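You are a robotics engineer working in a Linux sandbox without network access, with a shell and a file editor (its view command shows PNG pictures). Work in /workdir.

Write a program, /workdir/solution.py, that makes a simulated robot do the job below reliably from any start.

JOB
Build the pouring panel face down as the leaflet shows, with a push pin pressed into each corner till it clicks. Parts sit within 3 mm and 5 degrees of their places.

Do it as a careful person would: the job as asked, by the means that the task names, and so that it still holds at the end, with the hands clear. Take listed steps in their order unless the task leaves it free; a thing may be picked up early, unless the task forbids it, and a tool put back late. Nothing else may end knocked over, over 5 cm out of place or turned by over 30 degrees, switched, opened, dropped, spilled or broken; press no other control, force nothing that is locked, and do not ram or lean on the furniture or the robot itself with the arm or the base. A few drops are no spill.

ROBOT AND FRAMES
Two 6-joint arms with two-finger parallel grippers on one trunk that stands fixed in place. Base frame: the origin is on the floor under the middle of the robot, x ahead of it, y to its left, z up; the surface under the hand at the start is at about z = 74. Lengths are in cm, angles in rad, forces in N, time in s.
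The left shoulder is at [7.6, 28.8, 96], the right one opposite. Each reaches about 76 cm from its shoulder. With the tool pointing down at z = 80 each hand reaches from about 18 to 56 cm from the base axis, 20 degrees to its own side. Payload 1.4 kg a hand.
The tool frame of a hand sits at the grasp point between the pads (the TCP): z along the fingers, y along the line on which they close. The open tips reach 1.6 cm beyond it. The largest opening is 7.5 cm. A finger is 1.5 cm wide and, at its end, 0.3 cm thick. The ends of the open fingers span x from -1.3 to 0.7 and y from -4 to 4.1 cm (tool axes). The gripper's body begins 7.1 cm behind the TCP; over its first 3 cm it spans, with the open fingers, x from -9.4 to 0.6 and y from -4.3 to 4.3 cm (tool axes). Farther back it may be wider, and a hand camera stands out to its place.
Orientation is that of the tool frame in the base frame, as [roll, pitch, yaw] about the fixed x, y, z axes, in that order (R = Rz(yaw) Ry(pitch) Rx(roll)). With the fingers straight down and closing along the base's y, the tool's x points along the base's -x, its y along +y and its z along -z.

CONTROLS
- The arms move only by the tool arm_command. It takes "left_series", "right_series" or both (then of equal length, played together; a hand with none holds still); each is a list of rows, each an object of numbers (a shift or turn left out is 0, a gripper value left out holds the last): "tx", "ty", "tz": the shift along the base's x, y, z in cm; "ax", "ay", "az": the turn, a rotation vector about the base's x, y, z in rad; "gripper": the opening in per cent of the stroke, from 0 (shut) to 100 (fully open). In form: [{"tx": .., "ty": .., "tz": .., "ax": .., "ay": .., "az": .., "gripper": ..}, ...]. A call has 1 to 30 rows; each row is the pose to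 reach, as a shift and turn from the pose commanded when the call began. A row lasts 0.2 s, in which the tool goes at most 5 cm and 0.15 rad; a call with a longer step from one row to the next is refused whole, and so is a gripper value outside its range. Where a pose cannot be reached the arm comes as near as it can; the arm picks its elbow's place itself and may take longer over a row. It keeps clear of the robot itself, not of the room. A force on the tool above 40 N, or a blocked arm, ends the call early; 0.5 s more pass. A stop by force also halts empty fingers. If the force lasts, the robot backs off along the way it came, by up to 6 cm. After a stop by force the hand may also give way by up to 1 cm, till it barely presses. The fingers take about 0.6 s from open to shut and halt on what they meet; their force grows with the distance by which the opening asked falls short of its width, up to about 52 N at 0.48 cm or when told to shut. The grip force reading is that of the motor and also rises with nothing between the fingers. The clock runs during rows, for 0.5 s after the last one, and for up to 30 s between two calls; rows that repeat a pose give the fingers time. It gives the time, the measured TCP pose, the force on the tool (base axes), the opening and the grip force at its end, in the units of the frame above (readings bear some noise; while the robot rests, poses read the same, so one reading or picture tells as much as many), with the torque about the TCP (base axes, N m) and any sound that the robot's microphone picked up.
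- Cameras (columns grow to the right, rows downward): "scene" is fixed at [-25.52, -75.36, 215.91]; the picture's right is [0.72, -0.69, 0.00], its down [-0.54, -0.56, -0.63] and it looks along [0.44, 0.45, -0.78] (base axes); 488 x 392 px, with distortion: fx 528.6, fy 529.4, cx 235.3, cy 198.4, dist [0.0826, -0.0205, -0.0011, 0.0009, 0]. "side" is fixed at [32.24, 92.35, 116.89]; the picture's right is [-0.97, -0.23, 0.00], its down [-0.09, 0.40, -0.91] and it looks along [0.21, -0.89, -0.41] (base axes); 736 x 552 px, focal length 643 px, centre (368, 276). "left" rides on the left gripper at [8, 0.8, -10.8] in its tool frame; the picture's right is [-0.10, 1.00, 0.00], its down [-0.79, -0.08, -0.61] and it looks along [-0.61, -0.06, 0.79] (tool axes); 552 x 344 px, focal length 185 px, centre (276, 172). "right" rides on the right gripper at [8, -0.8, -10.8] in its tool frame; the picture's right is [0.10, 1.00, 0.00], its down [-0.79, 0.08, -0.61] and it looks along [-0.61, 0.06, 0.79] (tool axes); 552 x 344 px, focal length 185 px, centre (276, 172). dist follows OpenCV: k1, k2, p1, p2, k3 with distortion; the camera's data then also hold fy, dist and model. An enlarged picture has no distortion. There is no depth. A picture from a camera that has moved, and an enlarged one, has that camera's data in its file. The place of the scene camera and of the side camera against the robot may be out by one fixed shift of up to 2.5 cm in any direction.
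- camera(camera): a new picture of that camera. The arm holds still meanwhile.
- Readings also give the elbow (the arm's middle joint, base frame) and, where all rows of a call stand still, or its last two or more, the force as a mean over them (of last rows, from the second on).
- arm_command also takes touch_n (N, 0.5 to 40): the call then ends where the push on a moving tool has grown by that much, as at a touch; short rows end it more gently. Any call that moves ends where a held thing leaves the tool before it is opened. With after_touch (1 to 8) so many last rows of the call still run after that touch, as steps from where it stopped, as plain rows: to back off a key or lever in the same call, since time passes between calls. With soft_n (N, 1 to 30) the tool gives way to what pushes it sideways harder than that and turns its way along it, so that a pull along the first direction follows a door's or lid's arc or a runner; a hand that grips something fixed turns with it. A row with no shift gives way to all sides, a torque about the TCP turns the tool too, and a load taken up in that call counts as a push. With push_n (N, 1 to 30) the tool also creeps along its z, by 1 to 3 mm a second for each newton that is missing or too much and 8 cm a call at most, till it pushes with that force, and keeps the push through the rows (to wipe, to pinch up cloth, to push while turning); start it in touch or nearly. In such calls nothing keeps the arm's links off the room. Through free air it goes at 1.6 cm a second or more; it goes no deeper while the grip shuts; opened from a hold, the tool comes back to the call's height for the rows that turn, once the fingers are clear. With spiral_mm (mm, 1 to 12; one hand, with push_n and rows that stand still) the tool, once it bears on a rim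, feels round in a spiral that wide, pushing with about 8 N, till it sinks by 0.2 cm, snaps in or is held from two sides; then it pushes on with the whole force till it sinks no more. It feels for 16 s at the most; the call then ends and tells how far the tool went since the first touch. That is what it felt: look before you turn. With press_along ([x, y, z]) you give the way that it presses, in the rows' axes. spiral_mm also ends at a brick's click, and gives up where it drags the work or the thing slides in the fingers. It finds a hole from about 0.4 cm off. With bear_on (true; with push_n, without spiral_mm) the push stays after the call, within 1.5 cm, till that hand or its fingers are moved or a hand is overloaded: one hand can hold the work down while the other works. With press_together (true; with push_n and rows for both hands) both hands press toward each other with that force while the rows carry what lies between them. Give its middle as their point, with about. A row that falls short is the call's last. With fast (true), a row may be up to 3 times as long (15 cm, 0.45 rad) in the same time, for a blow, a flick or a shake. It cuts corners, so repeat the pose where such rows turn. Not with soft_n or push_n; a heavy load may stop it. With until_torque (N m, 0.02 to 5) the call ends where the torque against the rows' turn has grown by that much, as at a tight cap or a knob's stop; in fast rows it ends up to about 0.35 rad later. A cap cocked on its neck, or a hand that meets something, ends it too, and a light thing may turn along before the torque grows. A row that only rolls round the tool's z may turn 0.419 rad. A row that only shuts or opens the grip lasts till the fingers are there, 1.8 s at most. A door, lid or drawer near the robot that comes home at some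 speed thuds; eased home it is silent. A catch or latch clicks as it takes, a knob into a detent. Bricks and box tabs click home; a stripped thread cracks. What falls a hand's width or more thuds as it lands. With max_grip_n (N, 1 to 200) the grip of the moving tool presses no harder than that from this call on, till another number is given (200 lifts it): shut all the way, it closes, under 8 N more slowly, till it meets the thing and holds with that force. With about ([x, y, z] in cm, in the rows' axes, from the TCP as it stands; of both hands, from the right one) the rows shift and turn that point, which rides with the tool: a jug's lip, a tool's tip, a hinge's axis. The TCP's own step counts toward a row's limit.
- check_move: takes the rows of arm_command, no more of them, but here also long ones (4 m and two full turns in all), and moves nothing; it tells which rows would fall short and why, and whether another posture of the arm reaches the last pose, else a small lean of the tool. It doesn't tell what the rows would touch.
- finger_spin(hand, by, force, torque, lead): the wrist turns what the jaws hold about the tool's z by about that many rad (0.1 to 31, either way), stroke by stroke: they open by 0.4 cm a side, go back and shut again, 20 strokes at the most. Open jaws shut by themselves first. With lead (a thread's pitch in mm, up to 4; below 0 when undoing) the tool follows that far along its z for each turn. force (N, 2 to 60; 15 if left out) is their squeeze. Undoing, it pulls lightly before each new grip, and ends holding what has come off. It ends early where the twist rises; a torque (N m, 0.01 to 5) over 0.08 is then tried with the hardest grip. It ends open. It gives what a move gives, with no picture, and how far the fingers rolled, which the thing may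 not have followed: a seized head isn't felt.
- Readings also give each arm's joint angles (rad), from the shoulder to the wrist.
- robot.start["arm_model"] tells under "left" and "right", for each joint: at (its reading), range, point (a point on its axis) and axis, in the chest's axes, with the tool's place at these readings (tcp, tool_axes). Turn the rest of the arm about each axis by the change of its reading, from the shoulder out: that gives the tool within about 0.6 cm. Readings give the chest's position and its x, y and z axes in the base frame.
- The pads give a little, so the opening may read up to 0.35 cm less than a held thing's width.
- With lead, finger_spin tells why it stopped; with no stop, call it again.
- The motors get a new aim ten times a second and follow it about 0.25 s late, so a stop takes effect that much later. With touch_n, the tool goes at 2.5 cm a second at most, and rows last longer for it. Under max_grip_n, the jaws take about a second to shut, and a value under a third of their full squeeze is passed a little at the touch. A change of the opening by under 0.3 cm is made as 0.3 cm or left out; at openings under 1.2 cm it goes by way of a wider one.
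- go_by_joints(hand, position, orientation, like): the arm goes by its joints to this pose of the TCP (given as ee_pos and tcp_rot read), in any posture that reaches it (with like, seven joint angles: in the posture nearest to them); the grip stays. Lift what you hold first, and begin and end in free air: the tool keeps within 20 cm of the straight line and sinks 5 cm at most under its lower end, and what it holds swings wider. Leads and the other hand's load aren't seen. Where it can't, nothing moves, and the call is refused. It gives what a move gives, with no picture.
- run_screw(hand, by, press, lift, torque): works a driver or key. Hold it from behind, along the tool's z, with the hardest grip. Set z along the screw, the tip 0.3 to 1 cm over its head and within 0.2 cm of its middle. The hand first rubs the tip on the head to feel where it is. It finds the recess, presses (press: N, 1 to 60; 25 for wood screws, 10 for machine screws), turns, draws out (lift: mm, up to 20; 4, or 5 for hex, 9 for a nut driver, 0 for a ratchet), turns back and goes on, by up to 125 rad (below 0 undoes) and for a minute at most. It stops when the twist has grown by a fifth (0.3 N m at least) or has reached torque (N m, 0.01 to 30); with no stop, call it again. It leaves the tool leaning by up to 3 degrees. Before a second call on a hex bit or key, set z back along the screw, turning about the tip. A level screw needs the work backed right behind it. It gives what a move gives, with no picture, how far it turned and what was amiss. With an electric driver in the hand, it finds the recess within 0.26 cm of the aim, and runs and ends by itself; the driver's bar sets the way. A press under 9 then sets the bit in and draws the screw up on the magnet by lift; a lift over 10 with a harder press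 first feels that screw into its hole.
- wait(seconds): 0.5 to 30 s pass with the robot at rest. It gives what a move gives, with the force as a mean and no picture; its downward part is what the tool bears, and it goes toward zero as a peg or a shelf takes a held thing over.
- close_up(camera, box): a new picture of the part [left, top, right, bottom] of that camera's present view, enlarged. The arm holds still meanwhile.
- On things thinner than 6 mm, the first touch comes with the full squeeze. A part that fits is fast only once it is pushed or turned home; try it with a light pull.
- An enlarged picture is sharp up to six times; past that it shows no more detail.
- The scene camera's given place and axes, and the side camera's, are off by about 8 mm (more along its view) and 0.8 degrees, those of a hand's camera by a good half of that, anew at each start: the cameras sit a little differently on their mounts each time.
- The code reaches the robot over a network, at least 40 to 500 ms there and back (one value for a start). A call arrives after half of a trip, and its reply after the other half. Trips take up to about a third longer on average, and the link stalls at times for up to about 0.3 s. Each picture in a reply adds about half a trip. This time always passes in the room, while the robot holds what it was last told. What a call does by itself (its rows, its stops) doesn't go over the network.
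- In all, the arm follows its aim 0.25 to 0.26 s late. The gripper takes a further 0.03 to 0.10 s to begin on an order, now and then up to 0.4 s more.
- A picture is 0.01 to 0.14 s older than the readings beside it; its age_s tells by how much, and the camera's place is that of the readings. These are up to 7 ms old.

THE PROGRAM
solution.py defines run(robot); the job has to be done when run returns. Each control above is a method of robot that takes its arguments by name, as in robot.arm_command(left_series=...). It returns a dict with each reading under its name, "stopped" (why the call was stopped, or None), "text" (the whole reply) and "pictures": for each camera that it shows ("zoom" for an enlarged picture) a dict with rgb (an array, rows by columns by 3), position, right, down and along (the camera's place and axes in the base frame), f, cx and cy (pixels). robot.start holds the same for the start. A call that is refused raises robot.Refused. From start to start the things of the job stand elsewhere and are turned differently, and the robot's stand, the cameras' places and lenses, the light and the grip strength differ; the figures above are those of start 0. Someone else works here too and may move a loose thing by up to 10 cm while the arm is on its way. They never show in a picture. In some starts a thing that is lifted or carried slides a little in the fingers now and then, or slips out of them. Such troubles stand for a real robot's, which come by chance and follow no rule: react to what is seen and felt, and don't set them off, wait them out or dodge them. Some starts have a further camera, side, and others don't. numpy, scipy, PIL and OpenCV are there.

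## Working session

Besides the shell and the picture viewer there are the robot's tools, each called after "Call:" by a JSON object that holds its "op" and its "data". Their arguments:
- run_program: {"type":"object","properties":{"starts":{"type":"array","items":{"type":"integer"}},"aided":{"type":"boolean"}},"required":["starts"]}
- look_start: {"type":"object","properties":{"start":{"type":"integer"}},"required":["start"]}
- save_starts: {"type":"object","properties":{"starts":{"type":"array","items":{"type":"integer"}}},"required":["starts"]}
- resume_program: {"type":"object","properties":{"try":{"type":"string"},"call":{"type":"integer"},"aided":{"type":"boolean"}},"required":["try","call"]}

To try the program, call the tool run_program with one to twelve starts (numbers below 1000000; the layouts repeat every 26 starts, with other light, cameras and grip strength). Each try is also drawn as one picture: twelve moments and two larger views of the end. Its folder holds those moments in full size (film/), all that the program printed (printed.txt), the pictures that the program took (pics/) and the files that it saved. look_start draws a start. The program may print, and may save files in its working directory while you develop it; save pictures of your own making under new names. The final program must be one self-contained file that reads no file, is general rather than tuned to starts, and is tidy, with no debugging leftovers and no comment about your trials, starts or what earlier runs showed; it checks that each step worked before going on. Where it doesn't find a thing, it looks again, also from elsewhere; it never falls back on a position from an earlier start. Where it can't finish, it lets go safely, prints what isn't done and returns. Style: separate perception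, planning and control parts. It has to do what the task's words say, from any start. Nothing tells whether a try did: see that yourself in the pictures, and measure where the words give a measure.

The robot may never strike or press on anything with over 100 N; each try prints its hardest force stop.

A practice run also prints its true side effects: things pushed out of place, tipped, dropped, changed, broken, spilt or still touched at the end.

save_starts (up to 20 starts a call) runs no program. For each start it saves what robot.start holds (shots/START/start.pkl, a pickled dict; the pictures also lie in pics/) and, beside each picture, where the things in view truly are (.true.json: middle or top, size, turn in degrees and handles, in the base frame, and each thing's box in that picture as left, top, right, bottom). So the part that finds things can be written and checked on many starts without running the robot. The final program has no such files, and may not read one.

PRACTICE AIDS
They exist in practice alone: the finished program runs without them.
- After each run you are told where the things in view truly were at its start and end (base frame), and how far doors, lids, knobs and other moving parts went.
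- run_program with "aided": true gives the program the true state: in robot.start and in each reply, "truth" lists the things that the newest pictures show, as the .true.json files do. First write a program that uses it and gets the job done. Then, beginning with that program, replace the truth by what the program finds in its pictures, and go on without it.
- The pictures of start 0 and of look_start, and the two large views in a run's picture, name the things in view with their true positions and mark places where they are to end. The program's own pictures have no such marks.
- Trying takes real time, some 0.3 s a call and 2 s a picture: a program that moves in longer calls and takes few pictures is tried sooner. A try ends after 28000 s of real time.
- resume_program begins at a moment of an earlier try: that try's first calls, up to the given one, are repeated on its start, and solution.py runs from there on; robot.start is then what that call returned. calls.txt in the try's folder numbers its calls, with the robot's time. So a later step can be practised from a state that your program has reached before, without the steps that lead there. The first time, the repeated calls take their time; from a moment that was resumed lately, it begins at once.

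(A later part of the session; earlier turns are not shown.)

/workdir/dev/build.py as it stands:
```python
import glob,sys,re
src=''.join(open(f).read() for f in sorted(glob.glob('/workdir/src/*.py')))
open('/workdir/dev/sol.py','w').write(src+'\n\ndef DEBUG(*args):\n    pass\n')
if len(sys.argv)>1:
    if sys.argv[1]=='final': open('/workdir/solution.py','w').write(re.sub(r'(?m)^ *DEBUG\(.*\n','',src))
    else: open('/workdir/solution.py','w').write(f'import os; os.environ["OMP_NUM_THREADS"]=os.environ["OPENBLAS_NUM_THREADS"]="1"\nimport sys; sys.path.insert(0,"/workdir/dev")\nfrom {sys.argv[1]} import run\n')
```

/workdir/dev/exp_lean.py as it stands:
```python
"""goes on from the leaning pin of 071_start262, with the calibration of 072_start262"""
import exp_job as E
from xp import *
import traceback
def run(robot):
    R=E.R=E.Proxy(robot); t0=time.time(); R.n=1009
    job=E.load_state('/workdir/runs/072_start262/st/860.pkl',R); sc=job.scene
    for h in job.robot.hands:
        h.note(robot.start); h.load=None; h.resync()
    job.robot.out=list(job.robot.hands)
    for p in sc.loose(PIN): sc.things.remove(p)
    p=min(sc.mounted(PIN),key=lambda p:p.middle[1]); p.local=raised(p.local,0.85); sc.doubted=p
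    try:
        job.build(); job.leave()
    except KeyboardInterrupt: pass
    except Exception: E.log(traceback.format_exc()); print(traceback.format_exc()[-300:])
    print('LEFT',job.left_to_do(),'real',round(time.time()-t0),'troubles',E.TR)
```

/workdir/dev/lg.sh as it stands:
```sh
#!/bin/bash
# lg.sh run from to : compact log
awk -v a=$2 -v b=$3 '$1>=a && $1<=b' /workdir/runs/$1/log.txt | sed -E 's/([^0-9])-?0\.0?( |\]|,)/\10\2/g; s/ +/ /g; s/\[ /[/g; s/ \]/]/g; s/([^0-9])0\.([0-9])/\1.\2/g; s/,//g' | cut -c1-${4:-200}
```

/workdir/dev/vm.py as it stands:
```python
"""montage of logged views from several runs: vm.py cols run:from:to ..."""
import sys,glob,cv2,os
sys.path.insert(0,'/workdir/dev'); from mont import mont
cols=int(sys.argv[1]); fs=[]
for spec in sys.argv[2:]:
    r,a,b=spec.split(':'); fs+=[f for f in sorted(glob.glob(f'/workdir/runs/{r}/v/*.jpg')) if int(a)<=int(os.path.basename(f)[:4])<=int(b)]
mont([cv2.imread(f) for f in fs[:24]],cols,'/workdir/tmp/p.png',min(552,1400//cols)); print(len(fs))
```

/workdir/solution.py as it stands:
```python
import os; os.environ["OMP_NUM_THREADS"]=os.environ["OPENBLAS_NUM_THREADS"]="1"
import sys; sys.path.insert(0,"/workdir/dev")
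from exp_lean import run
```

```bash
cd /workdir && head -42 runs/073_start262/log.txt | cut -c1-190; python3 dev/vm.py 4 073_start262:1009:1090
```

```text
1015   inspect 0.15 all 0.60 off [[0.06, -0.05, 0.32]] tilt [ 0.07 -0.01]
1015   inspect 0.25 all 0.65 off [[0.81, 0.35, -0.77]] tilt [-0.09 -0.07]
1015 TROUBLE a push pin is not where it was
1022 look 0 right [ 40.  -9. 100.] 2 2 4 4 1
1022 pick push pin right cost 0.3 from [57. -3. 79.] to [56. -3. 77.] relay False q [ 0.25  1.12  1.07  0.52  0.51 -1.07]
1024   confirm 0.91 moved [-0.14  0.04 -0.09  0.    0.01 -0.  ]
1026   confirm 0.85 moved [ 0.07  0.02 -0.05  0.01 -0.01 -0.  ]
1036   grip 1.88 of 2.0 miss [-0.   -0.05 -0.05] z [ 0.4   0.41 -0.82] y [-0.46  0.86  0.21]
1038   load 0.78/0.78/0.78 all 0.78 gap 1.88 slip [-0.04  0.04  0.04 -0.   -0.01  0.  ] 
1038 mount push pin right cost 0.1 from [57. -3. 83.] to [56. -3. 77.] relay False q [ 0.25  1.11  1.07  0.53  0.52 -1.08]
1041   load 0.68/0.69 all 0.81 gap 1.88 slip [ 0.03  0.01 -0.   -0.    0.01  0.  ] panel [ 0.03 -0.13 -0.05]
1041   seen [[-0.1, 0.32, 5.71]]
1045   load 0.70/0.69 all 0.81 gap 1.88 slip [ 0.02 -0.01 -0.    0.    0.01 -0.  ] panel [ 0.    0.06 -0.05]
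1045   seen [[0.01, -0.05, 1.94]]
1048   entry [[0.0, -0.01, 1.45]] joint 1 way [-0.35 -0.09 -1.  ] aside [ 0. -0.  0.]
1053   plunged [[-0.03, 0.06, 0.97]]
1054   down [[-0.07, 0.16, 0.83]]
1055   load 0.68/0.70 all 0.78 gap 1.88 slip [ 0.01 -0.01  0.04  0.   -0.   -0.01] panel [-0.09  0.   -0.04]
1055   seen [[0.0, 0.2, 0.85]]
1058   set [[-0.01, 0.23, 0.88]]
1062   inspect 0.66 all 0.76 off [[0.02, 0.07, 0.83]] tilt [ 0.01 -0.03]
1062 press
1062   right q [ 0.49  1.1   0.85  0.75  1.59 -0.02] lean 25
1065   inspect 0.82 all 0.80 off [[0.04, 0.03, 0.89]] tilt [ 0.02 -0.04]
1077   grip 1.82 [0.02 0.   0.94]
1078    push 4 [-0.06 -0.04  0.61] [2.8, 2.6, 7.3]
1079    push 8 [-0.11 -0.03  0.4 ] [-0.3, 0.1, 9.9]
1083   grip 1.85 [-0.06 -0.01  0.61]
1084    push 4 [-0.12 -0.03  0.47] [2.6, 1.9, 6.9]
1085    push 9 [-0.22 -0.05  0.37] [-4.2, -2.9, 11.0]
1086    push 13 [-0.25 -0.07  0.17] [2.0, 1.0, 16.0]
1087    ! snap | None
1087    push 17 [-0.29 -0.09 -0.31] [-2.2, -0.5, 17.6]
1092   inspect 0.84 all 0.80 off [[0.03, 0.03, 0.06]] tilt [0.02 0.01]
1092 pick push pin right cost 1.9 from [ 38. -21.  75.] to [38. -4. 77.] relay False q [ 0.42  0.5   2.31 -0.41  0.77 -0.65]
1094   confirm 1.03 moved [ 0.09 -0.02  0.05 -0.02 -0.02  0.01]
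1096   confirm 1.04 moved [-0.03 -0.01 -0.02 -0.   -0.    0.  ]
1107   grip 1.85 of 2.0 miss [-0.   -0.01 -0.09] z [-0.35  0.43 -0.83] y [0.78 0.62 0.  ]
1109   load 0.85/0.85/0.83 all 0.85 gap 1.85 slip [-0.02  0.05  0.12 -0.    0.    0.01] 
1109 mount push pin right cost 1.9 from [ 37. -21.  80.] to [38. -4. 77.] relay False q [ 0.42  0.49  2.32 -0.43  0.78 -0.65]
1112   load 0.65/0.49 all 0.69 gap 1.85 slip [-0.04  0.03  0.07 -0.01 -0.    0.01] panel [ 0.07 -0.22  0.01]
1112   seen [[-0.07, -0.06, 5.03]]
18
```

View /workdir/tmp/p.png

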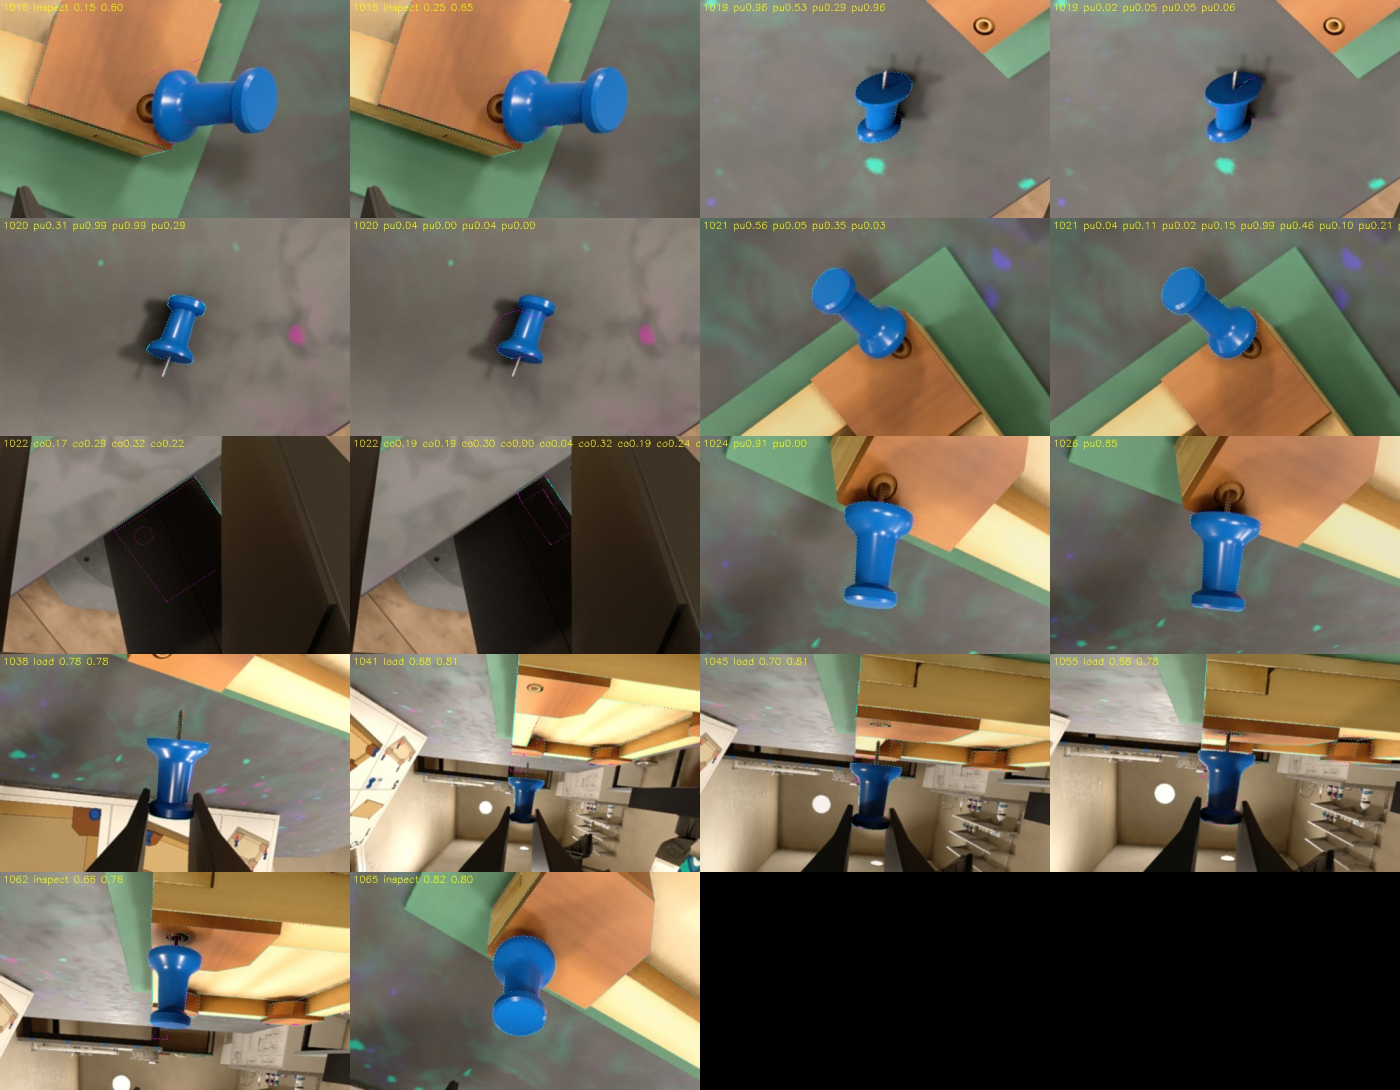

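```bash
cd /workdir && awk '$1>=490 && $1<=665' runs/072_start269/log.txt | grep -v " load " | cut -c1-150 | head -70; awk '$1>=1105' runs/072_start269/log.txt | cut -c1-170 | head -40
```

```text
 503   grip 2.32 of 2.4 miss [-0.02  0.09  0.19] z [ 0.72 -0.09 -0.69] y [-0.08  0.98 -0.2 ]
 505 mount short bar left cost 1.3 from [ 46. -22.  79.] to [48. 18. 75.] relay False q [ 0.39  0.42  2.52 -0.6   1.79  0.3 ]
 508   seen [[-0.19, 0.06, 5.04], [-0.19, 0.12, 4.65]]
 511   seen [[-0.07, 0.03, 2.44], [-0.07, 0.14, 2.36]]
 514   entry [[-0.07, -0.01, 1.72], [-0.07, -0.01, 1.69]] joint 1 way [-0.41  0.17 -1.  ] aside [ 0. -0.  0.]
 519   plunged [[0.3, -0.07, 1.4], [0.3, -0.07, 1.53]]
 520   down [[0.29, -0.1, 1.38], [0.29, -0.13, 1.5]]
 522   seen [[0.31, -0.14, 1.46], [0.31, -0.11, 1.58]]
 529   seen [[-0.47, 0.2, 2.01], [-0.47, 0.09, 1.86]]
 533   entry [[-0.22, 0.04, 1.8], [-0.22, 0.06, 1.82]] joint 1 way [-0.41  0.17 -1.  ] aside [-0.16  0.06  0.  ]
 539   plunged [[0.22, -0.12, 1.36], [0.22, -0.13, 1.45]]
 540   down [[0.21, -0.08, 1.33], [0.21, -0.04, 1.42]]
 542   seen [[0.33, -0.16, 1.44], [0.33, -0.13, 1.57]]
 549   seen [[-0.48, 0.36, 2.06], [-0.48, 0.3, 1.92]]
 557   entry [[-0.16, 0.28, 1.76], [-0.16, 0.23, 1.74]] joint 1 way [-0.41  0.17 -1.  ] aside [-0.19  0.23  0.  ]
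 562   plunged [[0.2, 0.13, 1.36], [0.2, 0.23, 1.47]]
 563   down [[0.18, 0.12, 1.33], [0.18, 0.2, 1.4]]
 565   seen [[0.17, 0.08, 1.43], [0.17, 0.21, 1.53]]
 570   seen [[-0.17, -0.0, 1.96], [-0.17, -0.07, 1.83]]
 576   entry [[-0.18, -0.05, 1.74], [-0.18, -0.08, 1.74]] joint 1 way [-0.41  0.16 -1.  ] aside [-0.14 -0.02  0.  ]
 581   plunged [[0.22, -0.11, 1.36], [0.22, -0.08, 1.48]]
 582   down [[0.21, -0.08, 1.33], [0.21, -0.03, 1.46]]
 584   seen [[0.3, -0.15, 1.44], [0.29, -0.05, 1.59]]
 589   seen [[-0.5, 0.33, 2.05], [-0.5, 0.36, 1.85]]
 595   entry [[-0.36, 0.11, 1.74], [-0.36, 0.11, 1.71]] joint 1 way [-0.41  0.17 -1.  ] aside [-0.3   0.13  0.  ]
 600   plunged [[0.14, -0.05, 1.36], [0.14, -0.02, 1.51]]
 601   down [[0.14, -0.04, 1.34], [0.14, -0.0, 1.49]]
 603   seen [[0.05, -0.02, 1.41], [0.05, -0.02, 1.6]]
 604   down [[0.04, -0.02, 1.24], [0.03, -0.05, 1.52]]
 606   seen [[-0.0, -0.02, 1.28], [-0.0, -0.06, 1.6]]
 607   down [[0.03, -0.0, 1.11], [0.02, -0.08, 1.5]]
 609   seen [[-0.11, -0.01, 1.13], [-0.11, 0.02, 1.57]]
 610 TROUBLE the short bar does not go on its dowel
 611 lay short bar left cost 3.7 from [47. 19. 82.] to [48.  9. 75.] relay True q [ 0.2   0.6   2.09 -0.09  0.92 -0.75]
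 621 pick short bar left cost 1.1 from [48.  9. 76.] to [48. 18. 75.] relay False q [0.25 0.93 1.35 0.92 1.53 0.24]
 623   confirm 0.90 moved [-0.02 -0.04 -0.05 -0.   -0.   -0.02]
 625   confirm 0.87 moved [ 0.03  0.   -0.03 -0.   -0.   -0.  ]
 635   grip 2.32 of 2.4 miss [-0.07  0.01 -0.08] z [-0.03  0.08 -1.  ] y [0.92 0.4  0.  ]
 637 mount short bar left cost 1.1 from [48. 10. 80.] to [48. 18. 75.] relay False q [0.26 0.87 1.45 0.82 1.53 0.25]
 640   seen [[-0.15, 0.1, 4.97], [-0.15, 0.01, 4.71]]
 644   seen [[0.08, -0.01, 2.25], [0.08, 0.01, 2.3]]
 646   entry [[-0.04, 0.03, 1.81], [-0.04, 0.03, 1.84]] joint 1 way [-0.44  0.12 -1.  ] aside [ 0. -0.  0.]
 649   plunged [[-0.11, 0.05, 1.2], [-0.11, 0.04, 1.0]]
 654   down [[0.03, 0.01, 0.06], [0.03, 0.01, -0.01]]
 656   seen [[-0.01, -0.0, 0.2], [-0.01, -0.02, 0.11]]
 661   inspect 0.95 all 0.93 off [[-0.0, -0.0, 0.0], [-0.0, 0.01, 0.0]] tilt [-0.  0.]
 661 pick corner block left cost 0.3 from [45. 40. 75.] to [55. 17. 75.] relay False q [ 0.27  1.03  1.03  0.97  1.3  -1.3 ]
 663   confirm 1.13 moved [-0.12  0.1   0.08  0.    0.    0.  ]
 665   confirm 1.14 moved [-0.05 -0.04 -0.09 -0.    0.    0.  ]
1105   confirm 0.86 moved [-0.06  0.07  0.07  0.01  0.01  0.  ]
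1107   confirm 0.81 moved [ 0.02  0.01 -0.07 -0.   -0.   -0.02]
1116   grip 1.86 of 2.0 miss [-0.03  0.02  0.02] z [-0.38  0.33 -0.86] y [ 0.79  0.6  -0.12]
1118   load 0.77/0.77/0.77 all 0.77 gap 1.86 slip [-0.11  0.02  0.14 -0.   -0.02 -0.  ] 
1118 mount push pin left cost 1.9 from [37. 34. 80.] to [39. -5. 77.] relay False q [ 1.11  0.65  2.04 -0.31  2.49  0.73]
1121   load 0.55/0.65 all 0.75 gap 1.86 slip [-0.03 -0.03  0.07  0.01  0.02 -0.01] panel [-0.11  0.19  0.03]
1121   seen [[0.34, -0.29, 5.98]]
1124   load 0.60/0.60 all 0.74 gap 1.86 slip [-0.05 -0.03  0.08  0.01 -0.   -0.01] panel [ 0.1  -0.07 -0.02]
1124   seen [[0.11, 0.02, 2.12]]
1134   entry [[-0.06, 0.02, 1.32]] joint 1 way [-0.18  0.37 -1.  ] aside [ 0. -0.  0.]
1139   plunged [[0.07, 0.05, 1.02]]
1141   down [[0.17, 0.1, 0.92]]
1142   load 0.61/0.63 all 0.71 gap 1.86 slip [-0.03 -0.03  0.09  0.01 -0.   -0.01] panel [ 0.04  0.11 -0.04]
1142   seen [[0.12, 0.01, 0.94]]
1145   set [[0.11, -0.05, 1.0]]
1149   inspect 0.45 all 0.74 off [[0.04, 0.04, 0.88]] tilt [ 0.02 -0.01]
1149   inspect 0.45 all 0.74 off [[0.16, 0.04, 0.85]] tilt [ 0.01 -0.01]
1149 TROUBLE a push pin is not to be seen on its seat
1153   inspect 0.78 all 0.76 off [[0.08, 0.07, -0.17]] tilt [ 0.   -0.01]
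1153 press
1153   right q [ 0.66  0.71  1.57  0.74  1.47 -0.4 ] lean 10
1156   inspect 0.61 all 0.72 off [[0.06, 0.06, 0.85]] tilt [-0. -0.]
1169   grip 1.78 [-0.02 -0.13  0.77]
1170    push 4 [-0.02 -0.14  0.7 ] [0.0, 1.5, 7.0]
1171    push 8 [-0.04 -0.17  0.66] [0.1, 0.6, 12.2]
1178   grip 1.81 [-0.2   0.03  0.66]
1179    push 4 [-0.21 -0.03  0.62] [1.9, 1.2, 7.7]
1180    push 9 [-0.21 -0.04  0.48] [0.7, 0.9, 12.5]
1181    push 13 [-0.25 -0.08  0.39] [-0.2, -0.6, 16.3]
1182    ! snap | None
1182    push 17 [-0.25 -0.08 -0.07] [0.3, 0.2, 19.1]
1187   inspect 0.56 all 0.73 off [[0.01, 0.03, -0.03]] tilt [0.02 0.02]
```

```bash
cd /workdir && cp -r src tmp/src_v14 && python3 dev/build.py final && cp solution.py tmp/final_v14.py && python3 dev/build.py exp_job
```

```text
(no output)
```

Call:
{"op": "run_program", "data": {"starts": [270,271,272,273,274,275,276,278,280,281,282,283]}}

```text
start 270: the program ran to its end; ended at 1662 s after 1080 calls; force stops 0; side effects: none; picture: runs/074_start270/film.png
truly, at the start (base frame, cm): long bar middle [47.8, 32.3, 75.0], turned 2.0 degrees; short bar middle [44.4, -5.8, 75.0], turned 8.0 degrees; long bar middle [46.7, 37.1, 75.0], turned 2.0 degrees; short bar middle [71.3, -18.9, 75.0], turned 122.0 degrees; corner block middle [41.4, 44.5, 74.9], turned 34.0 degrees; corner block middle [53.4, 44.0, 74.9], turned 33.0 degrees; corner block middle [35.2, -23.1, 74.9], turned 142.0 degrees; corner block middle [56.3, -37.2, 74.9], turned -102.0 degrees; blue push pin middle [58.5, -10.2, 75.4], turned 119.0 degrees; blue push pin middle [63.9, 14.4, 75.2], turned 152.0 degrees; blue push pin middle [51.3, -12.5, 75.2], turned -45.0 degrees; blue push pin middle [61.9, 5.0, 75.2], turned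 55.0 degrees; birch panel middle [47.0, 12.0, 75.9], turned -90.0 degrees
truly, at the end (base frame, cm): long bar middle [35.3, 11.9, 75.9], turned -90.0 degrees; short bar middle [44.4, 23.4, 75.9], turned 180.0 degrees; long bar middle [53.2, 11.7, 75.9], turned -91.0 degrees; short bar middle [44.2, 0.3, 75.9], turned 180.0 degrees; corner block middle [51.7, 21.7, 76.4], turned -1.0 degrees; corner block middle [36.9, 21.8, 76.4], turned 90.0 degrees; corner block middle [36.8, 1.9, 76.4], turned 180.0 degrees; corner block middle [51.6, 1.8, 76.4], turned -90.0 degrees; blue push pin middle [35.4, 23.4, 78.5], turned -138.0 degrees; blue push pin middle [53.1, 0.2, 78.4], turned 174.0 degrees; blue push pin middle [53.3, 23.2, 78.4], turned -136.0 degrees; blue push pin middle [35.2, 0.3, 78.4], turned -165.0 degrees
LEFT {} real 1180 troubles []

start 271: the program ran to its end; ended at 1406 s after 946 calls; force stops 0; side effects: none; picture: runs/074_start271/film.png
truly, at the start (base frame, cm): long bar middle [43.5, 31.9, 75.0], turned -2.0 degrees; short bar middle [34.1, -9.2, 75.0], turned 170.0 degrees; long bar middle [32.8, 39.1, 75.0], turned -11.0 degrees; short bar middle [26.1, -24.4, 75.0], turned -128.0 degrees; corner block middle [30.1, 51.0, 74.9], turned -61.0 degrees; corner block middle [46.8, 48.0, 74.9], turned 64.0 degrees; corner block middle [65.2, -19.9, 74.9], turned -164.0 degrees; corner block middle [43.5, -21.9, 74.9], turned 77.0 degrees; blue push pin middle [54.2, 12.1, 75.2], turned 175.0 degrees; blue push pin middle [45.8, -35.8, 75.2], turned -154.0 degrees; blue push pin middle [59.4, -10.0, 75.2], turned -79.0 degrees; blue push pin middle [55.4, -27.5, 75.2], turned -121.0 degrees; birch panel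 middle [37.0, 12.0, 75.9], turned -90.0 degrees
truly, at the end (base frame, cm): long bar middle [45.8, 11.8, 75.9], turned -91.0 degrees; short bar middle [37.0, 23.4, 75.9], turned 179.0 degrees; long bar middle [27.9, 12.0, 75.9], turned -91.0 degrees; short bar middle [36.7, 0.3, 75.9], turned 179.0 degrees; corner block middle [44.4, 21.7, 76.4], turned -1.0 degrees; corner block middle [44.1, 1.8, 76.4], turned -91.0 degrees; corner block middle [29.6, 21.8, 76.4], turned 89.0 degrees; corner block middle [29.4, 2.0, 76.4], turned 179.0 degrees; blue push pin middle [27.8, 0.4, 78.4], turned 40.0 degrees; blue push pin middle [45.9, 23.2, 78.4], turned -135.0 degrees; blue push pin middle [28.1, 23.4, 78.4], turned -112.0 degrees; blue push pin middle [45.7, 0.2, 78.4], turned 146.0 degrees
LEFT {} real 1027 troubles ['471:a corner block is not where it w']

start 272: the program ran to its end; ended at 1933 s after 1043 calls; force stops 0; side effects: none; picture: runs/074_start272/film.png
truly, at the start (base frame, cm): long bar middle [59.2, 52.2, 75.0], turned 3.0 degrees; short bar middle [42.0, -2.3, 75.0], turned 19.0 degrees; long bar middle [45.6, 43.5, 75.0], turned -4.0 degrees; short bar middle [56.1, -33.9, 75.0], turned -150.0 degrees; corner block middle [47.1, 36.3, 74.9], turned 170.0 degrees; corner block middle [45.6, 66.3, 74.9], turned -144.0 degrees; corner block middle [50.8, -11.6, 74.9], turned 170.0 degrees; corner block middle [49.0, -21.7, 74.9], turned 134.0 degrees; blue push pin middle [68.0, 2.3, 75.2], turned -166.0 degrees; blue push pin middle [65.6, -8.0, 75.2], turned 1.0 degrees; blue push pin middle [31.9, -18.0, 75.2], turned -165.0 degrees; blue push pin middle [77.6, -16.7, 75.2], turned -40.0 degrees; birch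 panel middle [47.0, 17.0, 75.9], turned -90.0 degrees
truly, at the end (base frame, cm): long bar middle [38.2, 16.9, 75.9], turned -90.0 degrees; short bar middle [47.2, 28.4, 75.9], turned 0.0 degrees; long bar middle [56.1, 16.8, 75.9], turned -90.0 degrees; short bar middle [47.2, 5.4, 75.9], turned 180.0 degrees; corner block middle [54.6, 26.8, 76.4], turned -1.0 degrees; corner block middle [39.9, 26.8, 76.4], turned 89.0 degrees; corner block middle [39.8, 7.0, 76.4], turned -180.0 degrees; corner block middle [54.5, 7.0, 76.4], turned -90.0 degrees; blue push pin middle [56.2, 28.3, 78.4], turned -126.0 degrees; blue push pin middle [38.2, 5.4, 78.4], turned -124.0 degrees; blue push pin middle [38.3, 28.4, 78.4], turned -138.0 degrees; blue push pin middle [56.1, 5.3, 78.4], turned -156.0 degrees
LEFT {} real 1221 troubles []

start 273: the program ran to its end; ended at 1746 s after 1142 calls; force stops 0; side effects: none; picture: runs/074_start273/film.png
truly, at the start (base frame, cm): long bar middle [49.0, 36.5, 75.0], turned 177.0 degrees; short bar middle [46.5, -3.3, 75.0], turned 5.0 degrees; long bar middle [64.7, 55.9, 75.0], turned -78.0 degrees; short bar middle [40.3, -10.3, 75.0], turned 0.0 degrees; corner block middle [54.1, 48.2, 74.9], turned -32.0 degrees; corner block middle [42.2, 49.6, 74.9], turned -84.0 degrees; corner block middle [36.5, -23.8, 74.9], turned -98.0 degrees; corner block middle [66.8, 12.3, 74.9], turned -99.0 degrees; blue push pin middle [46.0, -27.9, 75.2], turned -75.0 degrees; blue push pin middle [64.6, 23.8, 75.2], turned -107.0 degrees; blue push pin middle [74.3, -7.0, 75.2], turned 44.0 degrees; blue push pin middle [61.9, -28.2, 75.2], turned -58.0 degrees; birch panel middle [47.0, 17.0, 75.9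], turned -90.0 degrees
truly, at the end (base frame, cm): long bar middle [55.9, 17.0, 75.9], turned 89.0 degrees; short bar middle [47.1, 28.6, 75.9], turned -1.0 degrees; long bar middle [38.0, 17.1, 75.9], turned -91.0 degrees; short bar middle [46.8, 5.5, 75.9], turned -1.0 degrees; corner block middle [54.2, 7.1, 76.4], turned -90.0 degrees; corner block middle [54.3, 27.0, 76.4], turned -2.0 degrees; corner block middle [39.5, 7.2, 76.4], turned 179.0 degrees; corner block middle [39.6, 27.1, 76.4], turned 89.0 degrees; blue push pin middle [56.0, 28.5, 78.4], turned -171.0 degrees; blue push pin middle [55.8, 5.5, 78.4], turned -175.0 degrees; blue push pin middle [38.1, 28.7, 78.4], turned -156.0 degrees; blue push pin middle [37.9, 5.7, 78.4], turned 160.0 degrees
LEFT {} real 1354 troubles []

start 274: the program ran to its end; ended at 2134 s after 1300 calls; force stops 0; side effects: none; picture: runs/074_start274/film.png
truly, at the start (base frame, cm): long bar middle [50.1, 27.7, 75.0], turned -1.0 degrees; short bar middle [44.7, -13.5, 75.0], turned -2.0 degrees; long bar middle [50.7, 34.5, 75.0], turned 7.0 degrees; short bar middle [42.6, -18.8, 75.0], turned -5.0 degrees; corner block middle [33.8, 44.5, 74.9], turned -125.0 degrees; corner block middle [48.2, 48.3, 74.9], turned -136.0 degrees; corner block middle [41.3, -29.2, 74.9], turned -93.0 degrees; corner block middle [77.2, -13.9, 74.9], turned 55.0 degrees; blue push pin middle [73.2, -26.2, 75.2], turned -5.0 degrees; blue push pin middle [54.3, -41.6, 75.2], turned -110.0 degrees; blue push pin middle [52.1, -25.9, 75.2], turned -36.0 degrees; blue push pin middle [65.2, -10.5, 75.2], turned -131.0 degrees; birch panel middle [47.0, 7.0, 75.9], turned -90.0 degrees
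truly, at the end (base frame, cm): long bar middle [36.2, 6.9, 75.9], turned -90.0 degrees; short bar middle [45.2, 18.4, 75.9], turned 0.0 degrees; long bar middle [54.2, 6.8, 75.9], turned -90.0 degrees; short bar middle [45.2, -4.7, 75.9], turned 0.0 degrees; corner block middle [37.9, 16.8, 76.4], turned 90.0 degrees; corner block middle [37.8, -3.0, 76.4], turned -180.0 degrees; corner block middle [52.5, -3.1, 76.4], turned -90.0 degrees; corner block middle [52.6, 16.8, 76.4], turned -1.0 degrees; blue push pin middle [54.2, 18.3, 78.4], turned 89.0 degrees; blue push pin middle [36.2, -4.7, 78.4], turned -103.0 degrees; blue push pin middle [36.3, 18.4, 78.4], turned -163.0 degrees; blue push pin middle [54.1, -4.7, 78.4], turned -155.0 degrees
LEFT {} real 1494 troubles []

start 275: the program ran to its end; ended at 1466 s after 891 calls; force stops 0; side effects: none; picture: runs/074_start275/film.png
truly, at the start (base frame, cm): long bar middle [49.2, 29.9, 75.0], turned -24.0 degrees; short bar middle [27.2, -12.6, 75.0], turned 99.0 degrees; long bar middle [36.6, 40.8, 75.0], turned 2.0 degrees; short bar middle [62.8, -32.7, 75.0], turned 70.0 degrees; corner block middle [38.0, 56.2, 74.9], turned -105.0 degrees; corner block middle [60.2, 15.5, 74.9], turned 26.0 degrees; corner block middle [28.0, -28.7, 74.9], turned -21.0 degrees; corner block middle [38.2, -15.5, 74.9], turned -117.0 degrees; blue push pin middle [61.3, 0.0, 75.2], turned 164.0 degrees; blue push pin middle [40.6, -26.1, 75.2], turned 148.0 degrees; blue push pin middle [50.0, -26.1, 75.2], turned -120.0 degrees; blue push pin middle [58.0, -11.0, 75.2], turned -50.0 degrees; birch panel middle [42.0, 7.0, 75.9], turned -90.0 degrees
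truly, at the end (base frame, cm): long bar middle [51.0, 7.0, 75.9], turned -90.0 degrees; short bar middle [42.0, -4.5, 75.9], turned 180.0 degrees; long bar middle [33.0, 7.1, 75.9], turned -90.0 degrees; short bar middle [42.0, 18.6, 75.9], turned 0.0 degrees; corner block middle [49.4, 17.0, 76.4], turned 0.0 degrees; corner block middle [34.7, 17.0, 76.4], turned 90.0 degrees; corner block middle [34.6, -2.8, 76.4], turned 180.0 degrees; corner block middle [49.4, -2.9, 76.4], turned -90.0 degrees; blue push pin middle [51.0, 18.5, 78.4], turned -142.0 degrees; blue push pin middle [50.9, -4.5, 78.4], turned 175.0 degrees; blue push pin middle [33.1, 18.6, 78.4], turned -151.0 degrees; blue push pin middle [33.0, -4.4, 78.4], turned -23.0 degrees
LEFT {} real 1028 troubles []

start 276: the program ran to its end; ended at 1524 s after 1072 calls; force stops 0; side effects: none; picture: runs/074_start276/film.png
truly, at the start (base frame, cm): long bar middle [42.1, 26.5, 75.0], turned -179.0 degrees; short bar middle [37.2, -13.1, 75.0], turned -11.0 degrees; long bar middle [62.8, 16.6, 75.0], turned -92.0 degrees; short bar middle [39.5, -25.3, 75.0], turned 2.0 degrees; corner block middle [44.2, 34.8, 74.9], turned -97.0 degrees; corner block middle [34.2, 47.8, 74.9], turned 55.0 degrees; corner block middle [51.8, -39.1, 74.9], turned 6.0 degrees; corner block middle [40.1, -33.0, 74.9], turned 46.0 degrees; blue push pin middle [52.6, -26.4, 75.2], turned 75.0 degrees; blue push pin middle [66.2, -30.5, 75.2], turned -134.0 degrees; blue push pin middle [56.3, -46.2, 75.2], turned -54.0 degrees; blue push pin middle [54.7, -9.9, 75.2], turned -97.0 degrees; birch panel middle [42.0, 7.0, 75.9], turned -90.0 degrees
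truly, at the end (base frame, cm): long bar middle [51.1, 6.8, 75.9], turned 89.0 degrees; short bar middle [42.2, 18.5, 75.9], turned -1.0 degrees; long bar middle [33.1, 7.1, 75.9], turned -91.0 degrees; short bar middle [42.0, -4.6, 75.9], turned -1.0 degrees; corner block middle [49.4, -3.0, 76.4], turned -91.0 degrees; corner block middle [49.6, 16.8, 76.4], turned -1.0 degrees; corner block middle [34.6, -2.9, 76.4], turned 179.0 degrees; corner block middle [34.8, 16.9, 76.4], turned 88.0 degrees; blue push pin middle [33.3, 18.6, 78.4], turned -42.0 degrees; blue push pin middle [50.9, -4.7, 78.4], turned 110.0 degrees; blue push pin middle [51.2, 18.3, 78.4], turned 177.0 degrees; blue push pin middle [33.0, -4.5, 78.4], turned -38.0 degrees
LEFT {} real 1161 troubles ['667:a push pin is not to be seen on ', '670:a push pin is not where it was', '741:a push pin is not where it was']

start 278: the program ran to its end; ended at 1238 s after 946 calls; force stops 0; side effects: none; picture: runs/074_start278/film.png
truly, at the start (base frame, cm): long bar middle [60.7, 18.8, 75.0], turned -97.0 degrees; short bar middle [41.0, -8.9, 75.0], turned -1.0 degrees; long bar middle [53.3, 46.4, 75.0], turned -130.0 degrees; short bar middle [40.0, -32.7, 75.0], turned 177.0 degrees; corner block middle [38.2, 39.8, 74.9], turned 27.0 degrees; corner block middle [38.9, 60.1, 74.9], turned 83.0 degrees; corner block middle [36.6, -22.9, 74.9], turned -78.0 degrees; corner block middle [47.4, -16.9, 74.9], turned 77.0 degrees; blue push pin middle [25.5, -10.1, 75.2], turned -159.0 degrees; blue push pin middle [61.0, 1.9, 75.2], turned -134.0 degrees; blue push pin middle [55.7, -32.6, 75.2], turned -118.0 degrees; blue push pin middle [34.2, -15.6, 75.2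], turned -110.0 degrees; birch panel middle [42.0, 12.0, 75.9], turned -90.0 degrees
truly, at the end (base frame, cm): long bar middle [33.2, 12.1, 75.9], turned 90.0 degrees; short bar middle [42.3, 23.6, 75.9], turned 0.0 degrees; long bar middle [51.2, 12.0, 75.9], turned 90.0 degrees; short bar middle [42.2, 0.5, 75.9], turned 180.0 degrees; corner block middle [49.6, 21.9, 76.4], turned 0.0 degrees; corner block middle [49.5, 2.1, 76.4], turned -90.0 degrees; corner block middle [34.8, 2.2, 76.4], turned -180.0 degrees; corner block middle [34.8, 22.0, 76.4], turned 89.0 degrees; blue push pin middle [33.2, 0.6, 78.4], turned -66.0 degrees; blue push pin middle [51.2, 23.5, 78.4], turned -138.0 degrees; blue push pin middle [33.3, 23.6, 78.4], turned 55.0 degrees; blue push pin middle [51.1, 0.5, 78.4], turned 178.0 degrees
LEFT {} real 948 troubles ['863:a push pin is not where it was']

start 280: the program ran to its end; ended at 1638 s after 1133 calls; force stops 0; side effects: none; picture: runs/074_start280/film.png
truly, at the start (base frame, cm): long bar middle [47.6, 28.4, 75.0], turned -9.0 degrees; short bar middle [47.3, -13.9, 75.0], turned 1.0 degrees; long bar middle [58.4, 36.6, 75.0], turned 175.0 degrees; short bar middle [50.6, -19.4, 75.0], turned 5.0 degrees; corner block middle [53.9, 51.7, 74.9], turned 38.0 degrees; corner block middle [44.6, 47.5, 74.9], turned 25.0 degrees; corner block middle [39.0, -26.5, 74.9], turned 88.0 degrees; corner block middle [76.8, -25.3, 74.9], turned 89.0 degrees; blue push pin middle [55.9, -28.1, 75.2], turned -103.0 degrees; blue push pin middle [66.6, 13.4, 75.2], turned 1.0 degrees; blue push pin middle [59.0, -41.7, 75.2], turned -51.0 degrees; blue push pin middle [42.0, -37.5, 75.2],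 turned -137.0 degrees; birch panel middle [52.0, 7.0, 75.9], turned -90.0 degrees
truly, at the end (base frame, cm): long bar middle [57.8, 6.7, 75.9], turned -90.0 degrees; short bar middle [48.9, 18.2, 75.9], turned 0.0 degrees; long bar middle [39.9, 6.7, 75.9], turned 90.0 degrees; short bar middle [48.9, -4.8, 75.9], turned 0.0 degrees; corner block middle [56.1, -3.3, 76.4], turned -89.0 degrees; corner block middle [56.2, 16.5, 76.4], turned 0.0 degrees; corner block middle [41.5, -3.2, 76.4], turned 180.0 degrees; corner block middle [41.5, 16.6, 76.4], turned 90.0 degrees; blue push pin middle [40.0, 18.2, 78.4], turned -157.0 degrees; blue push pin middle [57.9, 18.1, 78.4], turned -132.0 degrees; blue push pin middle [39.9, -4.8, 78.4], turned -146.0 degrees; blue push pin middle [57.8, -4.9, 78.4], turned -160.0 degrees
LEFT {} real 1180 troubles []

start 281: the program ran to its end; ended at 1511 s after 976 calls; force stops 0; side effects: none; picture: runs/074_start281/film.png
truly, at the start (base frame, cm): long bar middle [42.2, 28.3, 75.0], turned -2.0 degrees; short bar middle [30.8, -7.5, 75.0], turned 89.0 degrees; long bar middle [53.2, 45.1, 75.0], turned 91.0 degrees; short bar middle [46.7, -16.1, 75.0], turned 154.0 degrees; corner block middle [37.5, 36.2, 74.9], turned 55.0 degrees; corner block middle [61.9, 34.3, 74.9], turned 64.0 degrees; corner block middle [34.0, -28.6, 74.9], turned -93.0 degrees; corner block middle [55.4, -37.7, 74.9], turned 28.0 degrees; blue push pin middle [67.6, -20.4, 75.2], turned -22.0 degrees; blue push pin middle [68.3, -28.5, 75.2], turned 169.0 degrees; blue push pin middle [43.2, -33.4, 75.2], turned -85.0 degrees; blue push pin middle [45.9, -26.0, 75.2], turned -158.0 degrees; birch panel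 middle [47.0, 7.0, 75.9], turned -90.0 degrees
truly, at the end (base frame, cm): long bar middle [36.5, 6.8, 75.9], turned -89.0 degrees; short bar middle [45.6, -4.6, 75.9], turned 1.0 degrees; long bar middle [54.5, 7.0, 75.9], turned -89.0 degrees; short bar middle [45.3, 18.5, 75.9], turned -179.0 degrees; corner block middle [52.7, 17.0, 76.4], turned 1.0 degrees; corner block middle [38.0, 16.8, 76.4], turned 90.0 degrees; corner block middle [53.0, -2.9, 76.4], turned -90.0 degrees; corner block middle [38.2, -3.1, 76.4], turned -180.0 degrees; blue push pin middle [36.7, -4.7, 78.4], turned 107.0 degrees; blue push pin middle [54.6, -4.4, 78.5], turned 175.0 degrees; blue push pin middle [36.4, 18.2, 78.4], turned -135.0 degrees; blue push pin middle [54.3, 18.6, 78.4], turned -176.0 degrees
LEFT {} real 1066 troubles ['529:a corner block is not where it w', '600:the fingers do not get down to t']

start 282: the program ran to its end; ended at 1657 s after 991 calls; force stops 0; side effects: none; picture: runs/074_start282/film.png
truly, at the start (base frame, cm): long bar middle [63.5, 29.9, 75.0], turned 177.0 degrees; short bar middle [46.3, -12.4, 75.0], turned 169.0 degrees; long bar middle [43.1, 43.8, 75.0], turned -84.0 degrees; short bar middle [48.2, -20.9, 75.0], turned -1.0 degrees; corner block middle [51.8, 54.6, 74.9], turned -104.0 degrees; corner block middle [56.3, 45.6, 74.9], turned -172.0 degrees; corner block middle [74.7, -24.9, 74.9], turned -143.0 degrees; corner block middle [46.3, -29.4, 74.9], turned -89.0 degrees; blue push pin middle [52.8, -39.0, 75.2], turned -56.0 degrees; blue push pin middle [36.4, -27.2, 75.2], turned 146.0 degrees; blue push pin middle [67.5, -9.8, 75.2], turned -125.0 degrees; blue push pin middle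 [41.3, -39.4, 75.2], turned 173.0 degrees
truly, at the end (base frame, cm): long bar middle [57.1, 6.9, 75.9], turned 90.0 degrees; short bar middle [48.1, -4.6, 75.9], turned 180.0 degrees; long bar middle [39.2, 7.0, 75.9], turned 90.0 degrees; short bar middle [48.2, 18.5, 75.9], turned 0.0 degrees; corner block middle [40.8, 16.9, 76.4], turned 90.0 degrees; corner block middle [55.6, 16.9, 76.4], turned 0.0 degrees; corner block middle [40.8, -2.9, 76.4], turned 180.0 degrees; corner block middle [55.5, -3.0, 76.4], turned -90.0 degrees; blue push pin middle [39.1, -4.6, 78.4], turned -95.0 degrees; blue push pin middle [57.1, -4.6, 78.4], turned 178.0 degrees; blue push pin middle [57.1, 18.4, 78.4], turned -146.0 degrees; blue push pin middle [39.2, 18.5, 78.4], turned 164.0 degrees
LEFT {} real 1108 troubles ['949:a push pin is not to be seen on ']

start 283: the program ran to its end; ended at 1651 s after 1026 calls; force stops 0; side effects: none; picture: runs/074_start283/film.png
truly, at the start (base frame, cm): long bar middle [43.3, 21.1, 75.0], turned 1.0 degrees; short bar middle [30.8, -14.0, 75.0], turned 91.0 degrees; long bar middle [40.7, 49.7, 75.0], turned 28.0 degrees; short bar middle [49.5, -31.5, 75.0], turned 18.0 degrees; corner block middle [44.4, 32.9, 74.9], turned 147.0 degrees; corner block middle [65.4, 37.3, 74.9], turned -124.0 degrees; corner block middle [58.7, -49.4, 74.9], turned -78.0 degrees; corner block middle [71.1, -35.2, 74.9], turned -98.0 degrees; blue push pin middle [33.9, -32.4, 75.2], turned -156.0 degrees; blue push pin middle [34.4, -42.2, 75.2], turned -106.0 degrees; blue push pin middle [65.3, -1.4, 75.2], turned 112.0 degrees; blue push pin middle [65.6, -20.6, 75.2], turned -47.0 degrees; birch panel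 middle [47.0, 2.0, 75.9], turned -90.0 degrees
truly, at the end (base frame, cm): long bar middle [38.4, 2.2, 75.9], turned -91.0 degrees; short bar middle [47.2, -9.4, 75.9], turned -1.0 degrees; long bar middle [56.4, 1.9, 75.9], turned -91.0 degrees; short bar middle [47.5, 13.6, 75.9], turned -1.0 degrees; corner block middle [40.1, 12.1, 76.4], turned 89.0 degrees; corner block middle [54.6, -7.9, 76.4], turned -90.0 degrees; corner block middle [40.0, -7.7, 76.4], turned 179.0 degrees; corner block middle [54.8, 11.9, 76.4], turned -2.0 degrees; blue push pin middle [38.3, -9.3, 78.4], turned -113.0 degrees; blue push pin middle [38.6, 13.7, 78.4], turned -165.0 degrees; blue push pin middle [56.2, -9.5, 78.4], turned 129.0 degrees; blue push pin middle [56.5, 13.5, 78.4], turned 180.0 degrees
LEFT {} real 1167 troubles ['541:the panel is not where it was']
```

```bash
cd /workdir && dev/lg.sh 074_start276 640 745 170 | head -50; echo; dev/lg.sh 074_start281 575 625 170|head -20; echo; dev/lg.sh 074_start283 505 560 170 | head -30
```

```text
 640 plunged [[.07 .03 .92]]
 642 down [[.02 .08 .85]]
 643 load .70/.70 all .67 gap 1.85 slip [-.01 -.01 .04 0 0 -.01] panel [-.36 -.12 .03]
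 643 seen [[.3 .12 .89]]
 648 load .67/.66 all .69 gap 1.85 slip [-.03 -.01 .07 .01 0 -.01] panel [.01 -.1 .14]
 648 seen [[-.11 .11 1.64]]
 653 entry [[-.21 -.05 1.55]] joint 1 way [-.31 -.22 -1.] aside [-.15 -.06 0]
 658 plunged [[-.14 -.16 .83]]
 659 down [[-.12 -.18 .82]]
 660 load .70/.71 all .68 gap 1.85 slip [-.03 0 .08 0 0 0] panel [.03 -.01 -.1]
 660 seen [[-.13 -.15 .89]]
 663 set [[-.24 -.23 .68]]
 667 inspect .10 all .55 off [[.02 -.08 .89]] tilt [.22 -.15]
 667 inspect .13 all .55 off [[.16 -.16 .88]] tilt [.17 .11]
 667 TROUBLE a push pin is not to be seen on its seat
 670 inspect .02 all .51 off [[-.01 0 .04]] tilt [.02 0]
 670 inspect .08 all .57 off [[.07 .53 -1.06]] tilt [.02 -.02]
 670 TROUBLE a push pin is not where it was
 674 look 0 right [44. -5. 97.] 2 2 4 3 1
 680 look 1 right [41. -11. 97.] 2 2 4 3 1
 684 look 2 right [38. -6. 97.] 2 2 4 3 1
 689 look 3 right [50. -20. 97.] 2 2 4 3 1
 697 look 4 left [50. 42. 97.] 2 2 4 3 1
 702 look 5 left [48. 23. 100.] 2 2 4 3 1
 705 look 6 left [41. 10. 101.] 2 2 4 3 1
 710 look 7 left [41. 5. 102.] 2 2 4 4 1
 710 pick push pin right cost 6.0 from [54. -6. 75.] to [34. 26. 75.] relay True q [1.12 1.25 .87 .23 1.65 .12]
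 714 confirm .80 moved [-.13 .4 .87 .01 .07 -.04]
 716 confirm .79 moved [-.05 -.01 .1 0 0 0]
 728 grip 1.91 of 2.0 miss [.1 -.01 -.3] z [.31 .04 -.95] y [-.21 .98 -.03]
 730 load .79/.82/.54 all .82 gap 1.91 slip [-.21 .8 .03 .22 .09 .18] 
 730 lay push pin right cost 2.8 from [54. -5. 81.] to [40. -11. 75.] relay True q [.71 .65 2.07 .2 2.43 1.31]
 732 load .66/.67 all .66 gap 1.91 slip [-.03 .01 .05 .01 0 0] 
 741 confirm .43 moved [4.33 -.9 -.07 -.02 .04 2.93]
 741 TROUBLE a push pin is not where it was
 745 look 0 right [27. -4. 96.] 2 2 4 4 1
 745 pick push pin right cost .1 from [43. -11. 75.] to [51. -5. 77.] relay False q [.26 1.01 1.2 .77 .51 -1.36]

 576 down [[-.2 .17 .76]] [-.4 .4 -.6]
 577 load .85/.87 all .75 gap 5.47 slip [0 .04 -.01 -.01 0 -.01] panel [-.06 .1 -.08]
 577 seen [[-.16 .05 .82]]
 581 down [[-.07 .13 .32]] [-2.3 -1.6 5.9]
 582 load .46/.88 all .70 gap 5.47 slip [.49 -.02 -.04 .01 .21 .01] panel [.05 .12 .01]
 582 seen [[-.06 .04 .27]]
 587 inspect .90 all .73 off [[-.01 .02 0]] tilt [0 0.]
 587 pick push pin left cost .1 from [34. 25. 75.] to [55. -4. 77.] relay False q [.82 1.09 1.09 .37 2.48 .93]
 589 confirm .76 moved [-.14 .04 .02 .01 0 0]
 591 confirm .77 moved [.05 0 -.41 -.03 .02 0]
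 600 TROUBLE the fingers do not get down to the push pin
 601 pick push pin right cost .2 from [41. -19. 75.] to [55. -4. 77.] relay False q [.59 .75 1.89 -.5 1.95 .22]
 605 confirm 1.03 moved [.08 .1 -.02 0 0 0]
 607 confirm 1.01 moved [-.01 .02 -.04 0 .01 0]
 617 grip 1.84 of 2.0 miss [.14 .03 0] z [.44 -.34 -.83] y [-.61 -.79 0]
 619 load .82/.82/.82 all .82 gap 1.84 slip [.08 .08 .13 -.01 -.03 .03] 
 619 mount push pin right cost .1 from [41. -19. 80.] to [55. -4. 77.] relay False q [.59 .75 1.86 -.42 1.95 .2]
 622 load .83/.84 all .85 gap 1.84 slip [-.03 0 .08 0 .01 -.01] panel [.12 -.24 -.05]
 622 seen [[-.5 .4 5.57]]

 507 grip 5.47 of 5.6 miss [.01 .02 -.1] z [.14 .22 -.96] y [-.84 .54 0]
 509 load .95/.95/.95 all .95 gap 5.47 slip [-.01 .05 -.02 0 0 0] 
 509 mount corner block left cost .3 from [43. 33. 80.] to [54. 12. 75.] relay False q [.38 1.09 .93 .96 1.33 -1.16]
 512 load .93/.93 all .87 gap 5.47 slip [0 0 .02 0 0 0] panel [-.04 -.09 .03]
 512 seen [[.23 .4 5.86]]
 516 load .96/.96 all .90 gap 5.47 slip [.01 .01 -.01 0 0 0] panel [.03 -.02 .07]
 516 seen [[-.31 -.21 1.71]]
 523 load .94/.95 all .91 gap 5.47 slip [.01 .01 -.01 0 0 0] panel [-.04 -.02 -.01]
 523 seen [[-.03 -.23 1.02]]
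 523 entry [[-.03 -.23 1.02]] tips .30 out [1. 1. 0]
 530 down [[.44 .12 1.2]] [1.8 -.3 7.3]
 531 load .95/.95 all .90 gap 5.47 slip [.01 0 0 0 0 0] panel [.02 0 -.2]
 531 seen [[.45 .07 1.43]]
 535 down [[.44 .06 1.15]] [-7.1 2.2 13.0]
 536 load .80/.96 all .92 gap 5.47 slip [.03 0 -.04 0 .02 0] panel [-.09 0 -.23]
 536 seen [[.49 .08 1.49]]
 540 down [[.61 .04 1.18]] [-6.8 1.6 20.3]
 541 load .64/.76 all .57 gap 5.47 slip [.03 .01 -.06 0 .03 0] panel [0 .41 -.29]
 541 TROUBLE the panel is not where it was
 545 mount corner block left cost 1.8 from [36. 7. 96.] to [39. 12. 75.] relay False q [.52 .54 1.96 .31 1.73 .52]
 548 load .78/.93 all .86 gap 5.47 slip [.06 .03 -.04 -.01 .03 .01] panel [-.12 .07 .06]
 548 seen [[-.16 -.22 5.31]]
 551 load .96/.96 all .91 gap 5.47 slip [.01 .01 -.02 0 0 0] panel [-.01 .02 -.06]
 551 seen [[.3 -.44 2.15]]
 558 load .96/.96 all .93 gap 5.47 slip [.01 0 -.02 0 0 0] panel [.07 0 0]
 558 seen [[0 -.05 .79]]
 558 entry [[0 -.05 .79]] tips .39 out [-1. 1. 0]
```

```bash
cd /workdir && python3 dev/vm.py 4 074_start276:645:680 074_start283:530:548 074_start281:585:602
```

```text
26
```

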